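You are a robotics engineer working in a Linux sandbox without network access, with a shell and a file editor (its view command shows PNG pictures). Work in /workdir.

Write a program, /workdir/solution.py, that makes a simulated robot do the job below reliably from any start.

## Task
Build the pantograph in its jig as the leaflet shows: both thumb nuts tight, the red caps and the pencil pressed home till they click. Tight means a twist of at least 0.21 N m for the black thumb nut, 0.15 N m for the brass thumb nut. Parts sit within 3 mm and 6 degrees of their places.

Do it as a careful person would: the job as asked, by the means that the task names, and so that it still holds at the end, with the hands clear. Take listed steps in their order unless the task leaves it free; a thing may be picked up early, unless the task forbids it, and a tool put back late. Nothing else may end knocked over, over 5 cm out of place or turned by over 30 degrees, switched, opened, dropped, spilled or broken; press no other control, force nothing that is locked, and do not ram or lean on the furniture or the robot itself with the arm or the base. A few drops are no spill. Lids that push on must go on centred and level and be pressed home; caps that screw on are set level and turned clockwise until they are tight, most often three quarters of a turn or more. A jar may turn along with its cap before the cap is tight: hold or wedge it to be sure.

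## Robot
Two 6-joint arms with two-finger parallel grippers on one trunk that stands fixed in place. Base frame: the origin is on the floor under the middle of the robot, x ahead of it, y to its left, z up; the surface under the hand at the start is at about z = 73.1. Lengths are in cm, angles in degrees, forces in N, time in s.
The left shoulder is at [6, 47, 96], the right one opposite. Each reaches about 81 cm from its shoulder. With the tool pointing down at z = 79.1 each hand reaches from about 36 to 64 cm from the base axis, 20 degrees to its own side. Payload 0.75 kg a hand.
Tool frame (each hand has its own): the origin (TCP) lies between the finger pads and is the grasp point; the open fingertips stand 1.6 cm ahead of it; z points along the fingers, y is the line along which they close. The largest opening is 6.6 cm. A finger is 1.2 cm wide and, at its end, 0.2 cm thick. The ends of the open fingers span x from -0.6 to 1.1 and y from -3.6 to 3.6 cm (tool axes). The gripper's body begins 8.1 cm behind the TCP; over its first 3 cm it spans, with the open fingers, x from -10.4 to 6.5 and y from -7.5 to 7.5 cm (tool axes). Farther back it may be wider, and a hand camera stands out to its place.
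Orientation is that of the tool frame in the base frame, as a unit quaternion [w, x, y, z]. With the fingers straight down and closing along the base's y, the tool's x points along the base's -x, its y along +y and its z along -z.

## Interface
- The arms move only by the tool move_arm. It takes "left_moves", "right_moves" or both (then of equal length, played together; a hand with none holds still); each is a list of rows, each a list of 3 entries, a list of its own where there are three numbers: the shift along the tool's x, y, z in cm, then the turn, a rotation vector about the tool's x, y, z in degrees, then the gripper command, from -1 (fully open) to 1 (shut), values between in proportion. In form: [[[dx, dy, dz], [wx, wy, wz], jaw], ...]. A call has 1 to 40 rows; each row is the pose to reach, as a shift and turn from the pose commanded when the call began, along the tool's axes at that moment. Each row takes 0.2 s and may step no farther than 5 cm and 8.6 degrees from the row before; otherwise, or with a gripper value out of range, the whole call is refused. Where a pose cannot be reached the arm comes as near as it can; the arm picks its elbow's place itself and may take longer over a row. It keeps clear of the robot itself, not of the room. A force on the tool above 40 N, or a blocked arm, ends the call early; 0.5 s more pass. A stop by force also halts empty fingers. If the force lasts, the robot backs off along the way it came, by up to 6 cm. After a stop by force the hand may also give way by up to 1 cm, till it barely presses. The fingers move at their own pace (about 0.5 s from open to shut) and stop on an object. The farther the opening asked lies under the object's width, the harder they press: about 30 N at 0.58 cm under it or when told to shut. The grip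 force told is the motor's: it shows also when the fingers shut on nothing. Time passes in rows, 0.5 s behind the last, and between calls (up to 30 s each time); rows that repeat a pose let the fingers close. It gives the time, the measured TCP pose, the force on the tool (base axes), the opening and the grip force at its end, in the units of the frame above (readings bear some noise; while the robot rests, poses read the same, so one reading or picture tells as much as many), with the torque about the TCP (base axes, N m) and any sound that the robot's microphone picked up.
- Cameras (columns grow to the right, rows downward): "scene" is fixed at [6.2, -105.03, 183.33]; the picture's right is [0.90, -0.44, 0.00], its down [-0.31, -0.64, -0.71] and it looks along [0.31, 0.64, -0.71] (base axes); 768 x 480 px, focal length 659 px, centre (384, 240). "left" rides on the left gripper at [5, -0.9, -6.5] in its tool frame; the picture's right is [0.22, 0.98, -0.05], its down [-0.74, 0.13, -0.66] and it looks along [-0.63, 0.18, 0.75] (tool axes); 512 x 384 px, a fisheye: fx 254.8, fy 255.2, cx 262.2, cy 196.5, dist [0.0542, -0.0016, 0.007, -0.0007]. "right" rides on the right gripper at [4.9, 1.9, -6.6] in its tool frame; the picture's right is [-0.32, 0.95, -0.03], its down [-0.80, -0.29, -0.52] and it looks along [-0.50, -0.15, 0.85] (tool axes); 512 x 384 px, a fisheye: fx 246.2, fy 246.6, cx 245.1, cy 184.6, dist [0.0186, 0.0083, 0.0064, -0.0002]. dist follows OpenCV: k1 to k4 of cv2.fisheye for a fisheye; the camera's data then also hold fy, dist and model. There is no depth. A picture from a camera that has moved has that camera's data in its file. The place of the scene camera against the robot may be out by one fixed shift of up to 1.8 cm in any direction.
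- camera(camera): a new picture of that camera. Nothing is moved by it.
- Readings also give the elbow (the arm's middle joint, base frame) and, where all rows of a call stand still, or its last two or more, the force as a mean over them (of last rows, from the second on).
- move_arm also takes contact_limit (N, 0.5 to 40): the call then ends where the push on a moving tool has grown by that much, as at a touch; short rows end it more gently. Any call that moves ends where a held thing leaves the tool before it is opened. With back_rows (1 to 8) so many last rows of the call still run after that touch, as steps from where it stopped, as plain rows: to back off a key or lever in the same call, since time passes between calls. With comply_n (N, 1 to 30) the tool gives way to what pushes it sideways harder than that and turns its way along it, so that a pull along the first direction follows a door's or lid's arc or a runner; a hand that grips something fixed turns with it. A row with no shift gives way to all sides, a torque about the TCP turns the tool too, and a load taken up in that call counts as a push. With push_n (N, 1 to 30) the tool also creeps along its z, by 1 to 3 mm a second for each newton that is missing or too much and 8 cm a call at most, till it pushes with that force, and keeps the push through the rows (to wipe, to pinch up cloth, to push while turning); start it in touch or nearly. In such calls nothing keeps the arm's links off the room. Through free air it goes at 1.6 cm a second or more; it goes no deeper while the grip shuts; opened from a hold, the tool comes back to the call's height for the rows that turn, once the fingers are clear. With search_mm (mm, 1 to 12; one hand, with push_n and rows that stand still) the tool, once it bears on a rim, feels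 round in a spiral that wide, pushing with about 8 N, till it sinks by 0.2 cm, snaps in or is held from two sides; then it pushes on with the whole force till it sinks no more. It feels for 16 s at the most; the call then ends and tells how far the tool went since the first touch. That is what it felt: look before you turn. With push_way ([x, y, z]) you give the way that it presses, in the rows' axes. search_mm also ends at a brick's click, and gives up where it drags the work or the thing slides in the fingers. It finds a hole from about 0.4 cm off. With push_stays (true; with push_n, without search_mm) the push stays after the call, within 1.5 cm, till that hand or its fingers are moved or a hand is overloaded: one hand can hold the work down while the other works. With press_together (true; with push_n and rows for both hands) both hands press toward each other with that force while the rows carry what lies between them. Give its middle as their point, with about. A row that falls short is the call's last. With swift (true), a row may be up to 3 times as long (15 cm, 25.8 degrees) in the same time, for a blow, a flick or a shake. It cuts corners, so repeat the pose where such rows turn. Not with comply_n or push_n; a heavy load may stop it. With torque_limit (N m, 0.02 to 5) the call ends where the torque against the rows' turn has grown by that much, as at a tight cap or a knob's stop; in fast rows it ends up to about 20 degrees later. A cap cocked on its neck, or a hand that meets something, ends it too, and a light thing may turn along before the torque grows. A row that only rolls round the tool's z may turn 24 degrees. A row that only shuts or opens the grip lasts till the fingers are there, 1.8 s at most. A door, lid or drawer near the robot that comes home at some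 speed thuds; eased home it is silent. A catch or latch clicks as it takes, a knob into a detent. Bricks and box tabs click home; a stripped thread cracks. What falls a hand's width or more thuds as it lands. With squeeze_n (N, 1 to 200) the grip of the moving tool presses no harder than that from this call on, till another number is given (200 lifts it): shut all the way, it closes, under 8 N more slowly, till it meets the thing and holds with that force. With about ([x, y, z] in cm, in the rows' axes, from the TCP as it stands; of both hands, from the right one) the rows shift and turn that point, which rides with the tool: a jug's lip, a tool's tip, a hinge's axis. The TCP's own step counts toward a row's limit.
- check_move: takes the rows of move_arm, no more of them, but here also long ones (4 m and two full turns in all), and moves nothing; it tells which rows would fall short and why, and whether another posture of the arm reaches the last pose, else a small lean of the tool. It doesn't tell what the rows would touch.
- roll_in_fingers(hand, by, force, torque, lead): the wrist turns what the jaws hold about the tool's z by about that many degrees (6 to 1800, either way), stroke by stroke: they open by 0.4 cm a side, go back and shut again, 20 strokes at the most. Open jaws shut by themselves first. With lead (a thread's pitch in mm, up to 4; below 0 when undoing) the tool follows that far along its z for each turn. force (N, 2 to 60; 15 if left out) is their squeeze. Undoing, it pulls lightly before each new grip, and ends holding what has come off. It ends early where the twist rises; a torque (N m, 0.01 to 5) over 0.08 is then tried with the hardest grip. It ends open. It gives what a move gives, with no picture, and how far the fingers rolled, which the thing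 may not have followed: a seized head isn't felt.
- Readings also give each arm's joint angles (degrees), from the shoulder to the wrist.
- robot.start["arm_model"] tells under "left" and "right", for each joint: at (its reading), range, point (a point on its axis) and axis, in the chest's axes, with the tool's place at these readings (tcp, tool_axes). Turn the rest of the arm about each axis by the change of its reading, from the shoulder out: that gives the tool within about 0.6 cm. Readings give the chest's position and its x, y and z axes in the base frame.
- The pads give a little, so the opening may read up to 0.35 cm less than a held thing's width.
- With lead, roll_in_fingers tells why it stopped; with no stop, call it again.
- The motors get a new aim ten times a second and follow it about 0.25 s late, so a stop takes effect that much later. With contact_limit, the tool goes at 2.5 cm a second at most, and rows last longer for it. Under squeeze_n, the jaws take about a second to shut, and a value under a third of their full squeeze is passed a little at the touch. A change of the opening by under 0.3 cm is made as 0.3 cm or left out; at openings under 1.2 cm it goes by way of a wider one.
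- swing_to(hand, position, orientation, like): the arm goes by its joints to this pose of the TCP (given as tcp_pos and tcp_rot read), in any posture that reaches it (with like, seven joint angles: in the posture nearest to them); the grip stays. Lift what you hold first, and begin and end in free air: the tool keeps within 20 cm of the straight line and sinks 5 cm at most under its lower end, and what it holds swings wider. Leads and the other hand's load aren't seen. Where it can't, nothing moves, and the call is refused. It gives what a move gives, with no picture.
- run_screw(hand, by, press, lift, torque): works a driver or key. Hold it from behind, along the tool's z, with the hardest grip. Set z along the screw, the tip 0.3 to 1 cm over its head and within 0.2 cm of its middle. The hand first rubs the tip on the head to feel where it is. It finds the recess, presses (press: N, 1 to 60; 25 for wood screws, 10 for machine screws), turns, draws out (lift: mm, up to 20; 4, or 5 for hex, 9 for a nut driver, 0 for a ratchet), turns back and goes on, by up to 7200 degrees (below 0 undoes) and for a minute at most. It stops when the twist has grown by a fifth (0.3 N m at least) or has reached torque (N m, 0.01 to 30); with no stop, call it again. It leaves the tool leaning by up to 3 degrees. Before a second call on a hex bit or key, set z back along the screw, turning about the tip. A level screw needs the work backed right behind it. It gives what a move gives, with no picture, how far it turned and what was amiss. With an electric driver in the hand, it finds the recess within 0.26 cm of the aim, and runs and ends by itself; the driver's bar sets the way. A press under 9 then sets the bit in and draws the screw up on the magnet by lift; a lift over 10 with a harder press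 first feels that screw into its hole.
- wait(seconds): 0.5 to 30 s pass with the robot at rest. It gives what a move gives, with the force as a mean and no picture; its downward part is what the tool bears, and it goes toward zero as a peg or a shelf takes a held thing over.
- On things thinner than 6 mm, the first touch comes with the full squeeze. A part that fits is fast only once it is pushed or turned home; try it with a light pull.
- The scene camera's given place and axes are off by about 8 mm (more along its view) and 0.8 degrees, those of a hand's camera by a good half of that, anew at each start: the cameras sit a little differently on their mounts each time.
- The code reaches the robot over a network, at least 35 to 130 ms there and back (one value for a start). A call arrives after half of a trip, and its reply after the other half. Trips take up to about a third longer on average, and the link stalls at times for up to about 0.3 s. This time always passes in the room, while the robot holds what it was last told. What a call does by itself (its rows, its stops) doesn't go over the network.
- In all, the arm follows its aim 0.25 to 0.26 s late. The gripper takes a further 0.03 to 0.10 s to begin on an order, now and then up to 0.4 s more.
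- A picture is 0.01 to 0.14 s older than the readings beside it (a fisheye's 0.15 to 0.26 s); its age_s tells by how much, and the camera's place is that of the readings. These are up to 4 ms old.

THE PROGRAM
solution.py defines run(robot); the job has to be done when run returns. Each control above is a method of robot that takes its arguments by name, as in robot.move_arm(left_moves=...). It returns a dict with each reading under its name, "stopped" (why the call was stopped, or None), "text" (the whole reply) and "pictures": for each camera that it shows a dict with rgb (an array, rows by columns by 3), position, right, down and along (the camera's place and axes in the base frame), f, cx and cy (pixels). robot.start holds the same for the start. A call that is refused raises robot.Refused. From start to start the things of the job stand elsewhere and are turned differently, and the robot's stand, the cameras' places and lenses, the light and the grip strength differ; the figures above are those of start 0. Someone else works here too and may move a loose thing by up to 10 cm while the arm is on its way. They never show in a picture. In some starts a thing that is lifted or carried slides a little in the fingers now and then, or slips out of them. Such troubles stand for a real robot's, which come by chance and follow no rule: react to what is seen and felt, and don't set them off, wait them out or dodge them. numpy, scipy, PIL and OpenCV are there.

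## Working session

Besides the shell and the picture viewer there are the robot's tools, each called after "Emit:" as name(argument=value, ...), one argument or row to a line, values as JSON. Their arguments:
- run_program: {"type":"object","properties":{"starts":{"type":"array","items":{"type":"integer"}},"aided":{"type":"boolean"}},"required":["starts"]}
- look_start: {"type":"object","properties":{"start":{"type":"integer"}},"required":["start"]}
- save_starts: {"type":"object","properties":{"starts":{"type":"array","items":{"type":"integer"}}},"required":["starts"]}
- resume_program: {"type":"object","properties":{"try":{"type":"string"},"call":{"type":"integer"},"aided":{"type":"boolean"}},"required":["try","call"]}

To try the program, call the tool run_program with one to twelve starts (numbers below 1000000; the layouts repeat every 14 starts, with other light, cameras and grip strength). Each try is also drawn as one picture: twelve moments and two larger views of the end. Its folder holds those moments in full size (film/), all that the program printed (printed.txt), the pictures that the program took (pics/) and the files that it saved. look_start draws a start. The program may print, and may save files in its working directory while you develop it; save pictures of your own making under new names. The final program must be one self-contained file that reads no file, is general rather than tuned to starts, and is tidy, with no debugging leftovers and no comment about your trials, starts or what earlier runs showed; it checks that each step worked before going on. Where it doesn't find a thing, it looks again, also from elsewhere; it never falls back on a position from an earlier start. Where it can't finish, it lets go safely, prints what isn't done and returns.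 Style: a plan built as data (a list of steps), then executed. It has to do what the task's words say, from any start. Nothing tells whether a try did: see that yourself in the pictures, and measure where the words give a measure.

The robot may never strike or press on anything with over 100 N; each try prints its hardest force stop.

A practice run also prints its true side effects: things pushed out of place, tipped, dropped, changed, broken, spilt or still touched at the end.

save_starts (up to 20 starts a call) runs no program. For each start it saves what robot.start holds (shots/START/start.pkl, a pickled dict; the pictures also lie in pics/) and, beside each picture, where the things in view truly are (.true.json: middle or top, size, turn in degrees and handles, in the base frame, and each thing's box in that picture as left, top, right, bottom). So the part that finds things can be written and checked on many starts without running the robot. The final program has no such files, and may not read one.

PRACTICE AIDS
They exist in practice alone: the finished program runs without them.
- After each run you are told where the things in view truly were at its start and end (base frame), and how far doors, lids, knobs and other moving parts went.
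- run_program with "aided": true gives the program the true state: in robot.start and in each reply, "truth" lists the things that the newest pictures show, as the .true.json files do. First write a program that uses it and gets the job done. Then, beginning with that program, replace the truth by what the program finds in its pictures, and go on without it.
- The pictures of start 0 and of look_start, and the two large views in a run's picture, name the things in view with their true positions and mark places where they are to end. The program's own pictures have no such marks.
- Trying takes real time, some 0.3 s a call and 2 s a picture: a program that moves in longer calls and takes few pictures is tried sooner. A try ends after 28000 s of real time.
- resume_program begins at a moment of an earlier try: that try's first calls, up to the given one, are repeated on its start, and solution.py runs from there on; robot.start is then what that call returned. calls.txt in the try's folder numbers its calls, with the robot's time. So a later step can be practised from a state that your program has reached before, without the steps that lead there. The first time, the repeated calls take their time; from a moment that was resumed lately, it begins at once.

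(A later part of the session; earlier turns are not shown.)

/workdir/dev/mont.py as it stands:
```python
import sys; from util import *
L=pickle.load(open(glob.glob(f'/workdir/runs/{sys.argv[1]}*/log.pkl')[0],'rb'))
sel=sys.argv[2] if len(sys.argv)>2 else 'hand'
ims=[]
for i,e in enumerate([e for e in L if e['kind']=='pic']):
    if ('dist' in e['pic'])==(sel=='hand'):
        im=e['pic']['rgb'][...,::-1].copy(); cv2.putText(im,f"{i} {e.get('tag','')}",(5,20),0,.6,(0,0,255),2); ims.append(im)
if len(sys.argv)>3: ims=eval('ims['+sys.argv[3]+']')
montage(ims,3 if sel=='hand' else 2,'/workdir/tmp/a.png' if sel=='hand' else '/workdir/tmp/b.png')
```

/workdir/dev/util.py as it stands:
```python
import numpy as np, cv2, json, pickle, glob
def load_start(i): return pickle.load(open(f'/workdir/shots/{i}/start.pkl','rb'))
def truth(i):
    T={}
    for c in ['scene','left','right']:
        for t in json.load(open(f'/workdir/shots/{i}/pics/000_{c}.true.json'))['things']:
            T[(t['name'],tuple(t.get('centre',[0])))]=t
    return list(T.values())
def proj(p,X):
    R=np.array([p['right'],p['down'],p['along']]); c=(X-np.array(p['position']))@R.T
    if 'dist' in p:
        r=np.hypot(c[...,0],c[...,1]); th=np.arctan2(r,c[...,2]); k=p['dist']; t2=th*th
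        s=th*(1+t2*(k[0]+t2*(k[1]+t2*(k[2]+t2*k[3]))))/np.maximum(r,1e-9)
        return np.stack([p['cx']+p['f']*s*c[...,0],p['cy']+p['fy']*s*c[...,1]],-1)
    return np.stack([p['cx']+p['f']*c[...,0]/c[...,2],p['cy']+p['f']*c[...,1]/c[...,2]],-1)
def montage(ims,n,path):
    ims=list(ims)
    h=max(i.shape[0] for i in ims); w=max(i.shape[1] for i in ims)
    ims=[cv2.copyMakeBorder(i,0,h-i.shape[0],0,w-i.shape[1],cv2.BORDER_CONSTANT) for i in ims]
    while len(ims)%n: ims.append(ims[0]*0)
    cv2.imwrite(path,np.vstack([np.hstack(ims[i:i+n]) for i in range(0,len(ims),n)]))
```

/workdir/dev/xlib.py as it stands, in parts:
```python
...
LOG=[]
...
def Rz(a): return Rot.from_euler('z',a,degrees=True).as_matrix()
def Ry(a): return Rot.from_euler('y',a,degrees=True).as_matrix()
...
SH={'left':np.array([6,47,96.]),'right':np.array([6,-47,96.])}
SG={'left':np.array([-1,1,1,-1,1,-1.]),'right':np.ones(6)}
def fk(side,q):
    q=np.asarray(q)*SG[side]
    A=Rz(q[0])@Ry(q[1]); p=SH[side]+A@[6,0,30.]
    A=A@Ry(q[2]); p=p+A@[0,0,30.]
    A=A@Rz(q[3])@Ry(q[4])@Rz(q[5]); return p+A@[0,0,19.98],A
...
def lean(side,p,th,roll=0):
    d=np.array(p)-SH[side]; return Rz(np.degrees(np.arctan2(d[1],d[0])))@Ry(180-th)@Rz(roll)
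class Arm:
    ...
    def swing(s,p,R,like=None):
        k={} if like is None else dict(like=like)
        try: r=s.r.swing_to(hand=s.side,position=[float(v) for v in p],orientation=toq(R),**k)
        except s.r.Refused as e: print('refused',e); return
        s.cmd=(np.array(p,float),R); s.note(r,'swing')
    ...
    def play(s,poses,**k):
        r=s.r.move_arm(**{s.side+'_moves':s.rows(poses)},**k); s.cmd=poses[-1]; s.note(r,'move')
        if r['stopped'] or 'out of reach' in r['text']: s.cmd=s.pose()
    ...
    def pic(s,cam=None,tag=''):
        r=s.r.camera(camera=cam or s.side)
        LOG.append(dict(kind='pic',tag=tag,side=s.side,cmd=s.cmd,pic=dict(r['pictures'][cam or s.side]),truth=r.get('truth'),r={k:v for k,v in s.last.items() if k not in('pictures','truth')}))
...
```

```bash
cd /workdir
cat >> dev/xlib.py <<'EOF'
def aik(side,p,R):
    w=np.asarray(p)-19.98*R[:,2]-SH[side]; psi=np.degrees(np.arctan2(w[1],w[0])); rho=np.hypot(w[0],w[1]); D=np.hypot(rho,w[2]); a=np.hypot(6,30)
    if D>60.4: return None
    q1=np.degrees(np.arctan2(rho,w[2])-np.arccos((a*a+D*D-900)/(2*a*D))-np.arctan2(6,30))
    q2=np.degrees(np.pi-np.arccos((a*a+900-D*D)/(60*a))+np.arctan2(6,30))
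    M=(Rz(psi)@Ry(q1+q2)).T@R
    q3=np.degrees(np.arctan2(M[1,2],M[0,2])); q3=(q3+90)%180-90
    M=Rz(-q3)@M; q4=np.degrees(np.arctan2(M[0,2],M[2,2])); q5=np.degrees(np.arctan2(M[1,0],M[1,1]))
    if q1>68 or abs(q5)>173 or q4>120: return None
    return np.array([psi,q1,q2,q3,q4,q5])*SG[side]
def jmove(a,q,step=6.):
    q=np.array(q,float); d=np.abs(q-a.qc); n=int(max(1,np.ceil(max(d.sum()/step,d[:3].sum()/3))))
    P=[fk(a.side,a.qc+(q-a.qc)*t) for t in np.arange(1,n+1)/n]
    for i in range(0,n,40): a.play(P[i:i+40])
    a.qc=q
HULL=np.array([[x,y,z] for x,ys,z in((.6,3.6,1.6),(-.6,3.6,1.6),(6.5,2.5,-7),(2.5,7.5,-6),(-2.5,7.5,-6),(-10.4,2.2,-10.5)) for y in(-ys,ys)])
EOF
cat > dev/x5.py <<'EOF'
def main(robot):
    rng=np.random.default_rng(int(abs(robot.start['left_tcp_pos'][2])*100))
    A={s:Arm(robot,s) for s in('left','right')}
    T={}
    for t in robot.start['truth']: T.setdefault(t['name'],[]).append(t)
    for a in A.values():
        a.verbose=False; a.qc=np.array([10,-5,100,0,60,0.]); a.swing(*fk(a.side,a.qc),like=np.insert(a.qc,2,0).tolist())
    a.pic('scene'); T={}
    for t in LOG[-1]['truth']: T.setdefault(t['name'],[]).append(t)
    zt=T['pivot cap'][0]['foot_top_z'][0]-.6
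    pen=np.array(T['green pencil'][0]['centre'])
    def view(a,target,dist,tag,floor=5.5):
        for _ in range(5000):
            th=rng.uniform(-25,45); roll=rng.choice([0,0,rng.uniform(-170,170)]); az=rng.normal()*15
            R=Rz(az)@lean(a.side,target,th,roll)
            d=R@np.array([-.5+rng.uniform(-.05,.35),rng.normal()*.12,.85]); d/=np.linalg.norm(d)
            p=target-d*dist*rng.uniform(.85,1.2)-R@[5,0,-6.75]
            q=aik(a.side,p,R)
            if q is None or abs(q[4])<12: continue
            ok=True
            for t in np.linspace(0.05,1,20):
                pp,RR=fk(a.side,a.qc+(q-a.qc)*t-[0,4*min(1,5*(1-t)),0,0,0,0]); H=pp+HULL@RR.T
                if H[:,2].min()<zt+floor or H[:,0].max()>71 or ((np.hypot(*(H[:,:2]-pen[:2]).T)<8)&(H[:,2]<zt+12.5)).any(): ok=False;break
            if ok: break
        else: print('no view',tag); return
        up=np.array([0,8,0,0,0,0.])
        P=[]; 
        jmove(a,a.qc-up); jmove(a,q-up); jmove(a,q); a.play([a.cmd]); a.pic(tag=tag)
    for s,a in A.items():
        sg=1 if s=='left' else -1
        p=np.array([33,8*sg,zt+9]); jmove(a,aik(s,p,lean(s,p,-15)))
        for jaw in(-1,-.5,0,.4,.7,1,-1):
            a.jaw=jaw; a.play([a.cmd]*3); a.pic(tag='finger')
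        for i in range(30):
            view(a,np.array([rng.uniform(46,62),-4+sg*rng.uniform(-6,16),zt+1]),rng.choice([13,18,25]),'jig')
        jmove(a,[15,10,85,0,60,0.])
        names=['anchor bar','pencil bar','short bar'] if s=='left' else ['anchor block','tracer pin','pivot pin','black thumb nut','brass thumb nut','pivot cap','green pencil']
        for n in names:
            for k in range(4):
                c=np.array(T[n][k%len(T[n])]['centre'])
                if 'bar' in n: c[0]-=(3-k)*4
                view(a,c,[13,14,17,24][k],n,6.)
        jmove(a,a.qc-[0,15,0,0,0,0]); jmove(a,[10,-5,100,0,60,0.])
EOF
cat dev/xlib.py dev/x5.py > solution.py
```

```text
(no output)
```

Emit:
run_program(
  starts=[25,18,6],
  aided=true,
)

```text
start 25: the program ran to its end; ended at 1004 s after 545 calls; force stops 0; side effects: none; picture: runs/009_start25/film.png
truly, at the start (base frame, cm): anchor block middle [52.0, -32.8, 74.5], turned -82.0 degrees; tracer pin middle [49.0, -42.7, 74.8], turned 95.0 degrees; pivot pin middle [37.2, -33.4, 74.8], turned 135.0 degrees; pivot pin middle [39.7, -38.0, 74.8], turned -46.0 degrees; pivot pin middle [39.6, -43.3, 74.8], turned 36.0 degrees; anchor bar middle [71.9, 31.9, 74.3], turned 178.0 degrees; pencil bar middle [70.8, 28.1, 75.0], turned 178.0 degrees; short bar middle [65.7, 23.2, 74.3], turned -8.0 degrees; short bar middle [64.5, 18.9, 74.3], turned -15.0 degrees; black thumb nut middle [54.9, -38.8, 73.8], turned -80.0 degrees; brass thumb nut middle [48.3, -38.5, 73.8], turned 26.0 degrees; pivot cap middle [41.4, -33.6, 73.8], turned -92.0 degrees; pivot cap middle [43.3, -39.3, 73.8], turned 64.0 degrees; pivot cap middle [43.1, -44.1, 73.8], turned -60.0 degrees; green pencil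 middle [55.3, -42.1, 77.7], turned -175.0 degrees; parts board middle [46.5, -37.0, 75.0], turned -85.0 degrees
truly, at the end (base frame, cm): anchor block middle [52.0, -32.8, 74.5], turned -82.0 degrees; tracer pin middle [49.0, -42.7, 74.8], turned 95.0 degrees; pivot pin middle [37.2, -33.4, 74.8], turned 135.0 degrees; pivot pin middle [39.7, -38.0, 74.8], turned -46.0 degrees; pivot pin middle [39.6, -43.3, 74.8], turned 36.0 degrees; anchor bar middle [71.9, 31.9, 74.3], turned 178.0 degrees; pencil bar middle [70.8, 28.1, 75.0], turned 178.0 degrees; short bar middle [65.7, 23.2, 74.3], turned -8.0 degrees; short bar middle [64.5, 18.9, 74.3], turned -15.0 degrees; black thumb nut middle [54.9, -38.8, 73.8], turned -80.0 degrees; brass thumb nut middle [48.3, -38.5, 73.8], turned 26.0 degrees; pivot cap middle [41.4, -33.6, 73.8], turned -92.0 degrees; pivot cap middle [43.3, -39.3, 73.8], turned 64.0 degrees; pivot cap middle [43.1, -44.1, 73.8], turned -60.0 degrees; green pencil middle [55.3, -42.1, 77.7], turned -175.0 degrees; parts board middle [46.5, -37.0, 75.0], turned -85.0 degrees
no view black thumb nut
no view black thumb nut
no view green pencil

start 18: the program ran to its end; ended at 1000 s after 548 calls; force stops 0; side effects: none; picture: runs/009_start18/film.png
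truly, at the start (base frame, cm): anchor block middle [70.5, -39.8, 75.1], turned -89.0 degrees; tracer pin middle [60.6, -51.8, 75.4], turned 77.0 degrees; pivot pin middle [52.8, -38.1, 75.4], turned -18.0 degrees; pivot pin middle [51.5, -41.0, 75.4], turned -149.0 degrees; pivot pin middle [51.2, -45.8, 75.4], turned 131.0 degrees; anchor bar middle [52.6, 37.8, 74.8], turned 2.0 degrees; pencil bar middle [53.8, 33.3, 75.5], turned 178.0 degrees; short bar middle [47.8, 26.1, 74.8], turned 175.0 degrees; short bar middle [47.9, 21.5, 74.8], turned 6.0 degrees; black thumb nut middle [65.5, -49.3, 74.4], turned 107.0 degrees; brass thumb nut middle [60.8, -43.9, 74.4], turned -83.0 degrees; pivot cap middle [58.2, -37.6, 74.4], turned 49.0 degrees; pivot cap middle [54.8, -44.0, 74.4], turned 138.0 degrees; pivot cap middle [54.9, -50.9, 74.4], turned 40.0 degrees; green pencil middle [66.9, -53.8, 78.4], turned 163.0 degrees; parts board middle [60.4, -45.4, 75.6], turned -107.0 degrees
truly, at the end (base frame, cm): anchor block middle [70.5, -39.8, 75.1], turned -89.0 degrees; tracer pin middle [60.6, -51.8, 75.4], turned 77.0 degrees; pivot pin middle [52.8, -38.1, 75.4], turned -18.0 degrees; pivot pin middle [51.5, -41.0, 75.4], turned -149.0 degrees; pivot pin middle [51.2, -45.8, 75.4], turned 131.0 degrees; anchor bar middle [52.6, 37.8, 74.8], turned 2.0 degrees; pencil bar middle [53.8, 33.3, 75.5], turned 178.0 degrees; short bar middle [47.8, 26.1, 74.8], turned 175.0 degrees; short bar middle [47.9, 21.5, 74.8], turned 6.0 degrees; black thumb nut middle [65.5, -49.3, 74.4], turned 107.0 degrees; brass thumb nut middle [60.8, -43.9, 74.4], turned -83.0 degrees; pivot cap middle [58.2, -37.6, 74.4], turned 49.0 degrees; pivot cap middle [54.8, -44.0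, 74.4], turned 138.0 degrees; pivot cap middle [54.9, -50.9, 74.4], turned 40.0 degrees; green pencil middle [66.9, -53.8, 78.4], turned 163.0 degrees; parts board middle [60.4, -45.4, 75.6], turned -107.0 degrees
no view black thumb nut
no view green pencil

start 6: the program ran to its end; ended at 980 s after 548 calls; force stops 0; side effects: none; picture: runs/009_start6/film.png
truly, at the start (base frame, cm): anchor block middle [61.2, -28.2, 74.5], turned 138.0 degrees; tracer pin middle [60.3, -40.1, 74.8], turned -66.0 degrees; pivot pin middle [43.7, -32.0, 74.8], turned 98.0 degrees; pivot pin middle [46.3, -38.7, 74.8], turned -134.0 degrees; pivot pin middle [49.0, -41.3, 74.8], turned 143.0 degrees; anchor bar middle [52.8, 40.9, 74.0], turned 165.0 degrees; pencil bar middle [51.9, 35.5, 74.8], turned 166.0 degrees; short bar middle [44.6, 32.2, 74.0], turned 179.0 degrees; short bar middle [43.1, 27.1, 74.0], turned 176.0 degrees; black thumb nut middle [65.5, -33.5, 73.8], turned 69.0 degrees; brass thumb nut middle [58.6, -33.7, 73.8], turned -96.0 degrees; pivot cap middle [49.0, -29.7, 73.7], turned 141.0 degrees; pivot cap middle [50.2, -36.5, 73.7], turned -127.0 degrees; pivot cap middle [55.1, -43.4, 73.7], turned 96.0 degrees; green pencil middle [66.7, -37.6, 77.9], turned -159.0 degrees; parts board middle [56.1, -35.0, 75.0], turned -69.0 degrees
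truly, at the end (base frame, cm): anchor block middle [61.2, -28.2, 74.5], turned 138.0 degrees; tracer pin middle [60.3, -40.1, 74.8], turned -66.0 degrees; pivot pin middle [43.7, -32.0, 74.8], turned 98.0 degrees; pivot pin middle [46.3, -38.7, 74.8], turned -134.0 degrees; pivot pin middle [49.0, -41.3, 74.8], turned 143.0 degrees; anchor bar middle [52.8, 40.9, 74.0], turned 165.0 degrees; pencil bar middle [51.9, 35.5, 74.8], turned 166.0 degrees; short bar middle [44.6, 32.2, 74.0], turned 179.0 degrees; short bar middle [43.1, 27.1, 74.0], turned 176.0 degrees; black thumb nut middle [65.5, -33.5, 73.8], turned 69.0 degrees; brass thumb nut middle [58.6, -33.7, 73.8], turned -96.0 degrees; pivot cap middle [49.0, -29.7, 73.7], turned 141.0 degrees; pivot cap middle [50.2, -36.5, 73.7], turned -127.0 degrees; pivot cap middle [55.1, -43.4, 73.7], turned 96.0 degrees; green pencil middle [66.7, -37.6, 77.9], turned -159.0 degrees; parts board middle [51.9, 33.0, 73.0], turned -102.0 degrees
no view black thumb nut
no view black thumb nut
no view green pencil
```

```bash
cd /workdir; ls runs; cd dev; python3 mont.py '*_start25' hand 86:101
```

```text
002_start1
003_start0
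005_start0
006_start0
007_start5
008_start5
009_start18
009_start25
009_start6
```

```bash
cd /workdir/dev; cat > crops.py <<'EOF'
import sys; from util import *
ims=[]
for n in ['anchor block','tracer pin','pivot pin','black thumb nut','brass thumb nut','pivot cap','green pencil']:
    C=[]
    for run in('009_start25','009_start18'):
        for e in pickle.load(open(f'../runs/{run}/log.pkl','rb')):
            if e['kind']=='pic' and e['tag']==n:
                for t in e['truth']:
                    if t['name']==n:
                        uv=proj(e['pic'],np.array(t['centre'])); d=np.linalg.norm(e['pic']['position']-t['centre'])
                        if 'box' in t: uv=np.reshape(t['box'],(2,2)).mean(0)
                        C.append((d,uv,e['pic']['rgb'],max(t['size'])))
    C.sort(key=lambda c:c[0])
    for d,uv,im,sz in C[:5]:
        w=int(sz*260/d*1.35)+10
        c=cv2.getRectSubPix(im[...,::-1].copy(),(w,w),(float(int(uv[0])),float(int(uv[1]))))
        ims.append(cv2.resize((255*(c/255.)**.7).astype(np.uint8),(250,250),interpolation=cv2.INTER_CUBIC))
montage(ims,5,'../tmp/a.png')
EOF
python3 crops.py
```

```text
(no output)
```

View /workdir/tmp/a.png

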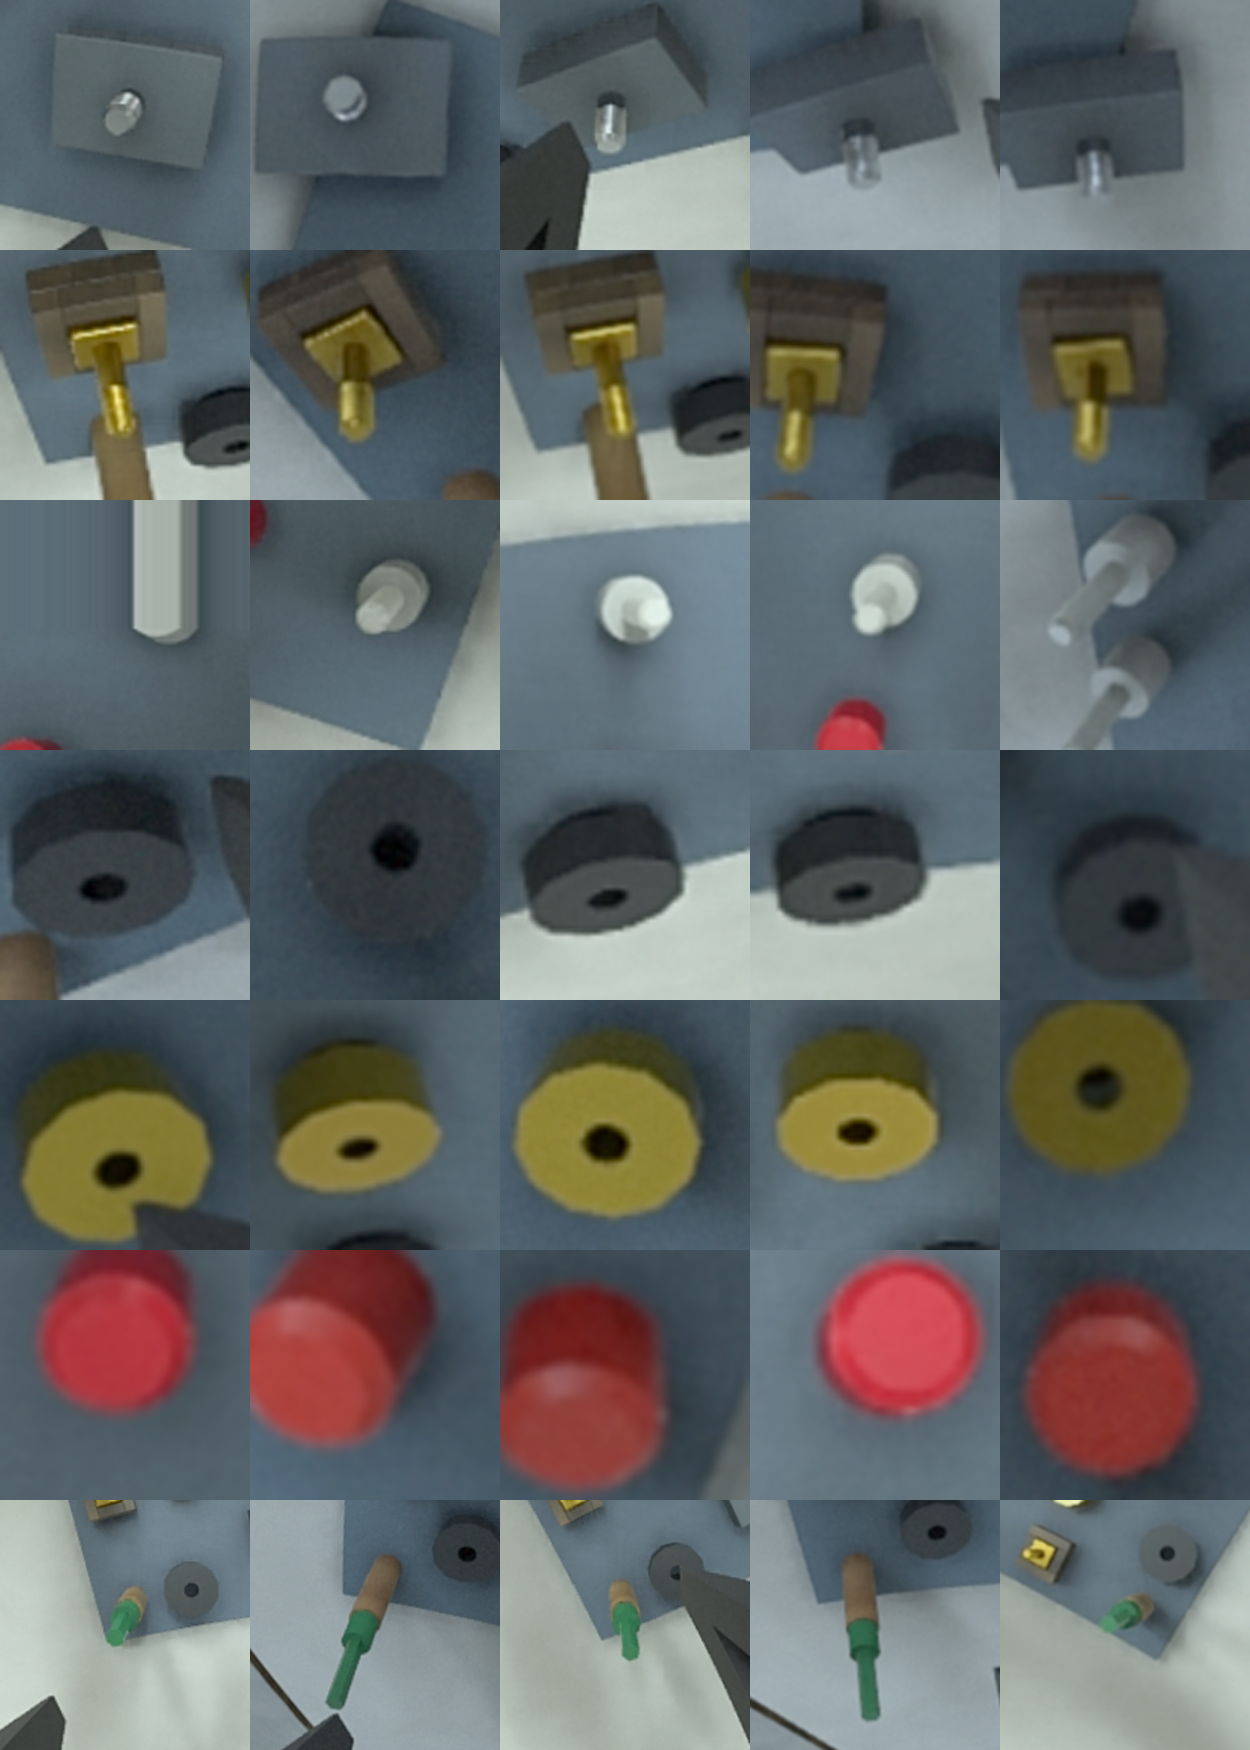

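```bash
cd /workdir/dev; cat > vis.py <<'EOF'
import numpy as np, cv2
from scipy.spatial import cKDTree
from scipy.spatial.transform import Rotation

def pose(p=(0,0,0), R=None):
    T=np.eye(4); T[:3,3]=p
    if R is not None: T[:3,:3]=R
    return T
def rot(v): return cv2.Rodrigues(np.asarray(v,float))[0]
def rotvec(R): return Rotation.from_matrix(R).as_rotvec()
def inv(T): return pose(-T[:3,:3].T@T[:3,3],T[:3,:3].T)
def apply(T,P): return np.asarray(P)@T[:3,:3].T+T[:3,3]
def unit(v): return v/np.maximum(np.linalg.norm(v,axis=-1,keepdims=True),1e-12)
def nudge(T,d): return pose(T[:3,3]+d[:3],rot(d[3:])@T[:3,:3])

class Lens:
    def __init__(s,p):
        s.f=np.array([p['f'],p.get('fy',p['f'])]); s.c=np.array([p['cx'],p['cy']]); s.k=p.get('dist'); s.size=np.array(p['rgb'].shape[1::-1])
    def project(s,P):
        if s.k is None: return s.c+s.f*P[...,:2]/np.maximum(P[...,2:],1e-3)
        r=np.maximum(np.hypot(P[...,0],P[...,1]),1e-9); t=np.arctan2(r,P[...,2]); t2=np.minimum(t*t,2.5); k=s.k
        return s.c+s.f*P[...,:2]*(t*(1+t2*(k[0]+t2*(k[1]+t2*(k[2]+t2*k[3]))))/r)[...,None]
    def slope(s,P,n):
        uv=s.project(P)
        return uv,np.stack([((s.project(P+d)-uv)*n).sum(-1) for d in 1e-4*np.eye(3)],-1)*1e4
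    def rays(s,uv):
        m=(np.asarray(uv,float)-s.c)/s.f
        if s.k is None: return unit(np.concatenate([m,np.ones_like(m[...,:1])],-1))
        d=np.maximum(np.linalg.norm(m,axis=-1,keepdims=True),1e-9); t=d.copy(); k=s.k
        for _ in range(12):
            t2=t*t; t=.3*t+.7*d/(1+t2*(k[0]+t2*(k[1]+t2*(k[2]+t2*k[3]))))
        return np.concatenate([m/d*np.sin(t),np.cos(t)],-1)

def circle(r,x=0,y=0,n=20):
    a=(np.arange(n)+.5)*2*np.pi/n; r=r*2/(1+np.cos(np.pi/n))
    return np.c_[x+r*np.cos(a),y+r*np.sin(a)]
def oblong(a,b,x=0,y=0,turn=0):
    c,s=np.cos(turn),np.sin(turn)
    return np.array([[a,b],[-a,b],[-a,-b],[a,-b]])@np.array([[c,s],[-s,c]])+[x,y]
def slot(half,r):
    c=circle(r,n=18)[:,::-1][::-1]; return c+np.c_[np.sign(c[:,0])*half,np.zeros(len(c))]
COUNTS={}
class Shape:
    """Convex pieces (outline, z0, z1[, taper]) and flat marks (outline, z)."""
    def __init__(s,pieces,marks=(),key=None):
        E=[]; s.planes=[]; s.balls=[]; s.corners=[]; up=np.array([0,0,1.])
        for k,(o,z0,z1,*t) in enumerate(pieces):
            n=len(o); m=o.mean(0); lo=np.c_[o,np.full(n,z0)]; hi=np.c_[m+(o-m)*(t[0] if t else 1),np.full(n,z1)]
            N=unit(np.cross(np.roll(lo,-1,0)-lo,hi-lo))
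            for i in range(n):
                j=(i+1)%n
                E+=[(hi[i],hi[j],N[i],up,k,0),(lo[i],lo[j],N[i],-up,k,1),(lo[j],hi[j],N[i],N[j],k,2)]
            s.planes.append((np.r_[N,[up,-up]],np.r_[(N*lo).sum(1),z1,-z0])); V=np.r_[lo,hi]; c=V.mean(0)
            s.balls.append((c,np.linalg.norm(V-c,axis=1).max())); s.corners.append(V)
        for k,(o,z) in enumerate(marks):
            V=np.c_[o,np.full(len(o),z)]
            E+=[(V[i-1],V[i],up,up,len(pieces)+k,3) for i in range(len(o))]
        a,b,n1,n2,piece,kind=(np.array(x) for x in zip(*E))
        L=np.linalg.norm(b-a,axis=1); cnt=np.maximum(1,np.round(L/np.where(L>8,.3,.2))).astype(int)
        if key: cnt=COUNTS.setdefault(key,cnt)
        i=np.repeat(np.arange(len(E)),cnt); t=np.concatenate([(np.arange(c)+.5)/c for c in cnt])
        s.P=a[i]+(b-a)[i]*t[:,None]; s.step=((b-a)/cnt[:,None])[i]; s.n1=n1[i]; s.n2=n2[i]; s.piece=piece[i]; s.kind=kind[i]
        s.sharp=((s.n1*s.n2).sum(1)<.5)|(s.kind==3); s.rank=(np.arange(len(i))*0.618034)%1
    def facing(s,eye):
        v=eye-s.P; a=(v*s.n1).sum(1)>0; b=(v*s.n2).sum(1)>0
        return np.flatnonzero((a^b)|(a&b&s.sharp))
    def hides(s,eye,P,grow=-.01):
        out=np.zeros(len(P),bool); d=P-eye; dd=(d*d).sum(1)
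        for (N,h),(c,r) in zip(s.planes,s.balls):
            t=np.clip(d@(c-eye)/dd,0,1); i=np.flatnonzero(np.linalg.norm(eye+d*t[:,None]-c,axis=1)<r+max(grow,0)*2)
            if not len(i): continue
            den=d[i]@N.T; den[np.abs(den)<1e-9]=1e-9; t=(h+grow-N@eye)/den
            out[i]|=np.where(den<0,t,0).max(1)<np.where(den>0,t,1).min(1).clip(None,1)
        return out

class View:
    def __init__(s,pic,mask=None):
        s.lens=Lens(pic); s.rgb=pic['rgb']; im=cv2.GaussianBlur(s.rgb.astype(np.float32),(0,0),.7)
        s.gx=cv2.Sobel(im,-1,1,0,scale=1/8); s.gy=cv2.Sobel(im,-1,0,1,scale=1/8); s.im=im
        s.free=np.ones(im.shape[:2],bool) if mask is None else ~mask
        s.noise=max(.25,float(np.median(np.linalg.norm(s.gx,axis=2)[s.free])))
    def clear(s,uv):
        i=np.round(uv).astype(int); ok=((i>=3)&(i<s.lens.size-3)).all(-1); i=i*ok[...,None]
        return ok&s.free[i[...,1],i[...,0]]
    def profile(s,uv,n,reach):
        t=np.arange(-reach,reach+1); tan=n[:,::-1]*[1,-1]
        gx=gy=0
        for o in(-1,1):
            m=(uv[:,None]+n[:,None]*t[:,None]+o*.8*tan[:,None]).astype(np.float32)
            gx=gx+cv2.remap(s.gx,m,None,cv2.INTER_LINEAR)/2; gy=gy+cv2.remap(s.gy,m,None,cv2.INTER_LINEAR)/2
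        nx,ny=n[:,0,None,None],n[:,1,None,None]
        return np.linalg.norm(gx*nx+gy*ny,axis=2),np.linalg.norm(gx*ny-gy*nx,axis=2),s.clear(m)
    def peaks(s,uv,n,reach):
        g,across,ok=s.profile(uv,n,reach+1); a,b,c=g[:,:-2],g[:,1:-1],g[:,2:]
        good=(b>a)&(b>=c)&(b>2.2*s.noise)&(across[:,1:-1]<.45*b+s.noise)&ok[:,1:-1]
        off=np.arange(-reach,reach+1)+.5*(a-c)/np.minimum(a-2*b+c,-1e-6)
        st=np.where(good,b,0); k=np.argsort(-st,1)[:,:3]
        return np.where(np.take_along_axis(good,k,1),np.take_along_axis(off,k,1),0),np.take_along_axis(st,k,1)/s.noise

def outline(view,things,spacing=3.):
    """things: list of (shape, pose in camera frame). Visible edge samples of each."""
    rows=[]
    for k,(sh,T) in enumerate(things):
        i=sh.facing(inv(T)[:3,3]); P=apply(T,sh.P[i]); uv=view.lens.project(P); ok=view.clear(uv)&(P[:,2]>.5)
        i,P,uv=i[ok],P[ok],uv[ok]
        rows.append((np.full(len(i),k),i,P,uv,(view.lens.project(P+.01*sh.step[i]@T[:3,:3].T)-uv)*100,sh.rank[i],sh.kind[i]))
    who,i,P,uv,d,rank,kind=(np.concatenate(x) for x in zip(*rows))
    seen=np.ones(len(P),bool)
    for sh,T in things:
        Ti=inv(T); seen[seen]=~sh.hides(Ti[:3,3],apply(Ti,P[seen]))
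    who,i,P,uv,d,rank,kind=(x[seen] for x in(who,i,P,uv,d,rank,kind))
    L=np.linalg.norm(d,axis=1); n=unit(d[:,::-1]*[1,-1]); crowd=np.zeros(len(P),bool)
    if len(P):
        a,b=cKDTree(uv).query_pairs(4.5,output_type='ndarray').T
        gap=np.abs(((uv[a]-uv[b])*n[a]).sum(1)); bad=(gap>.6)&(gap<3.6)&(np.abs((n[a]*n[b]).sum(1))>.96)
        crowd[a[bad]]=crowd[b[bad]]=True
    k=rank<L/spacing
    return dict(who=who[k],i=i[k],uv=uv[k],n=n[k],crowd=crowd[k],kind=kind[k])
def assign(off,st,shift,sigma):
    r=off-shift[:,None]; w=st/(st+6)*np.exp(-.5*(r/sigma)**2); tot=w.sum(1)
    return (w*r).sum(1)/np.maximum(tot,1e-12),tot/(tot+.05)*np.minimum(1,(w*st).sum(1)/np.maximum(tot,1e-12)/6)
def draw(view,things,k=3,gamma=.7):
    im=cv2.resize((255*(view.rgb[...,::-1]/255.)**gamma).astype(np.uint8),None,fx=k,fy=k,interpolation=cv2.INTER_CUBIC)
    o=outline(view,things,2.5)
    for (u,v),c in zip(o['uv'],o['crowd']): cv2.circle(im,(int((u+.5)*k*16-8),int((v+.5)*k*16-8)),10,(255,0,255) if c else (0,255,255),-1,cv2.LINE_AA,4)
    return im
EOF
cat > models.py <<'EOF'
from vis import *
import json,os
D=dict(jt=.93,jx0=-3.7,jy=21.5,jx1=3.3,jx2=24.2,jy2=2.5,jyr=21.5,jx1r=3.3,dx=10.75,dy=9.02,rr=1.35,ri=.75,rh=.8,rh2=.8,rh3=.8,ts=1.35,ti=.78,th=1.3,fa=2.35,fb=2.95,fia=1.75,fib=2.35,fh=.7,bx=3.,by=-15.5,ba=.6,bb=1.,bh=2.,
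  sx=-1.3,sy=8.5,sx2=10.7)
if os.path.exists('/workdir/dev/dims.json'): D.update(json.load(open('/workdir/dev/dims.json')))
def jig(D,s=1):
    g=type('G',(),{k:v*s for k,v in D.items()})
    o=np.array([[g.jx0,-g.jyr],[g.jx1r,-g.jyr],[g.jx2,-g.jy2],[g.jx2,g.jy2],[g.jx1,g.jy],[g.jx0,g.jy]])
    R=[(2*g.dx,0,g.rh),(g.dx,g.dy,g.rh2),(g.dx,-g.dy,g.rh3)]
    return Shape([(o,-g.jt,0)]+[(circle(g.rr,x,y),0,h) for x,y,h in R]+[(oblong(g.ts,g.ts),0,g.th),(oblong(g.fa,g.fb,0,2*g.dy),0,g.fh),(oblong(g.ba,g.bb,g.bx,g.by,np.radians(40)),0,g.bh)],
       [(circle(g.ri,x,y),h) for x,y,h in R]+[(oblong(g.ti,g.ti),g.th),(oblong(g.fia,g.fib,0,2*g.dy),g.fh)],key='jig')
EOF
cat > data.py <<'EOF'
from util import *
from vis import *
from xlib import fk,ik,quat,Rz,Ry,Rx
def campose(p):
    R=np.array([p['right'],p['down'],p['along']]).T; u,_,v=np.linalg.svd(R); return pose(p['position'],u@v)
def load(run):
    L=[e for e in pickle.load(open(f'/workdir/runs/{run}/log.pkl','rb')) if e['kind']=='pic' and 'dist' in e['pic']]
    for s in('left','right'):
        E=[e for e in L if e['side']==s and e['tag']!='finger']
        m=np.percentile(np.array([e['pic']['rgb'].max(2) for e in E]),93,axis=0)<85
        m=cv2.dilate(cv2.morphologyEx(m.astype(np.uint8),cv2.MORPH_CLOSE,np.ones((9,9))),np.ones((9,9)))>0
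        for e in E: e['mask']=m
    for e in L: e['C']=campose(e['pic'])
    return L
EOF
python3 -c "
from data import *
L=load('009_start25'); ims=[]
for e in [e for e in L if e['tag']=='jig' and e['side']=='right'][:12]:
    im=e['pic']['rgb'][...,::-1].copy(); im[e['mask']]//=2; im[e['mask'],2]+=60; ims.append(im)
montage(ims,3,'../tmp/a.png')
"
```

```text
(no output)
```

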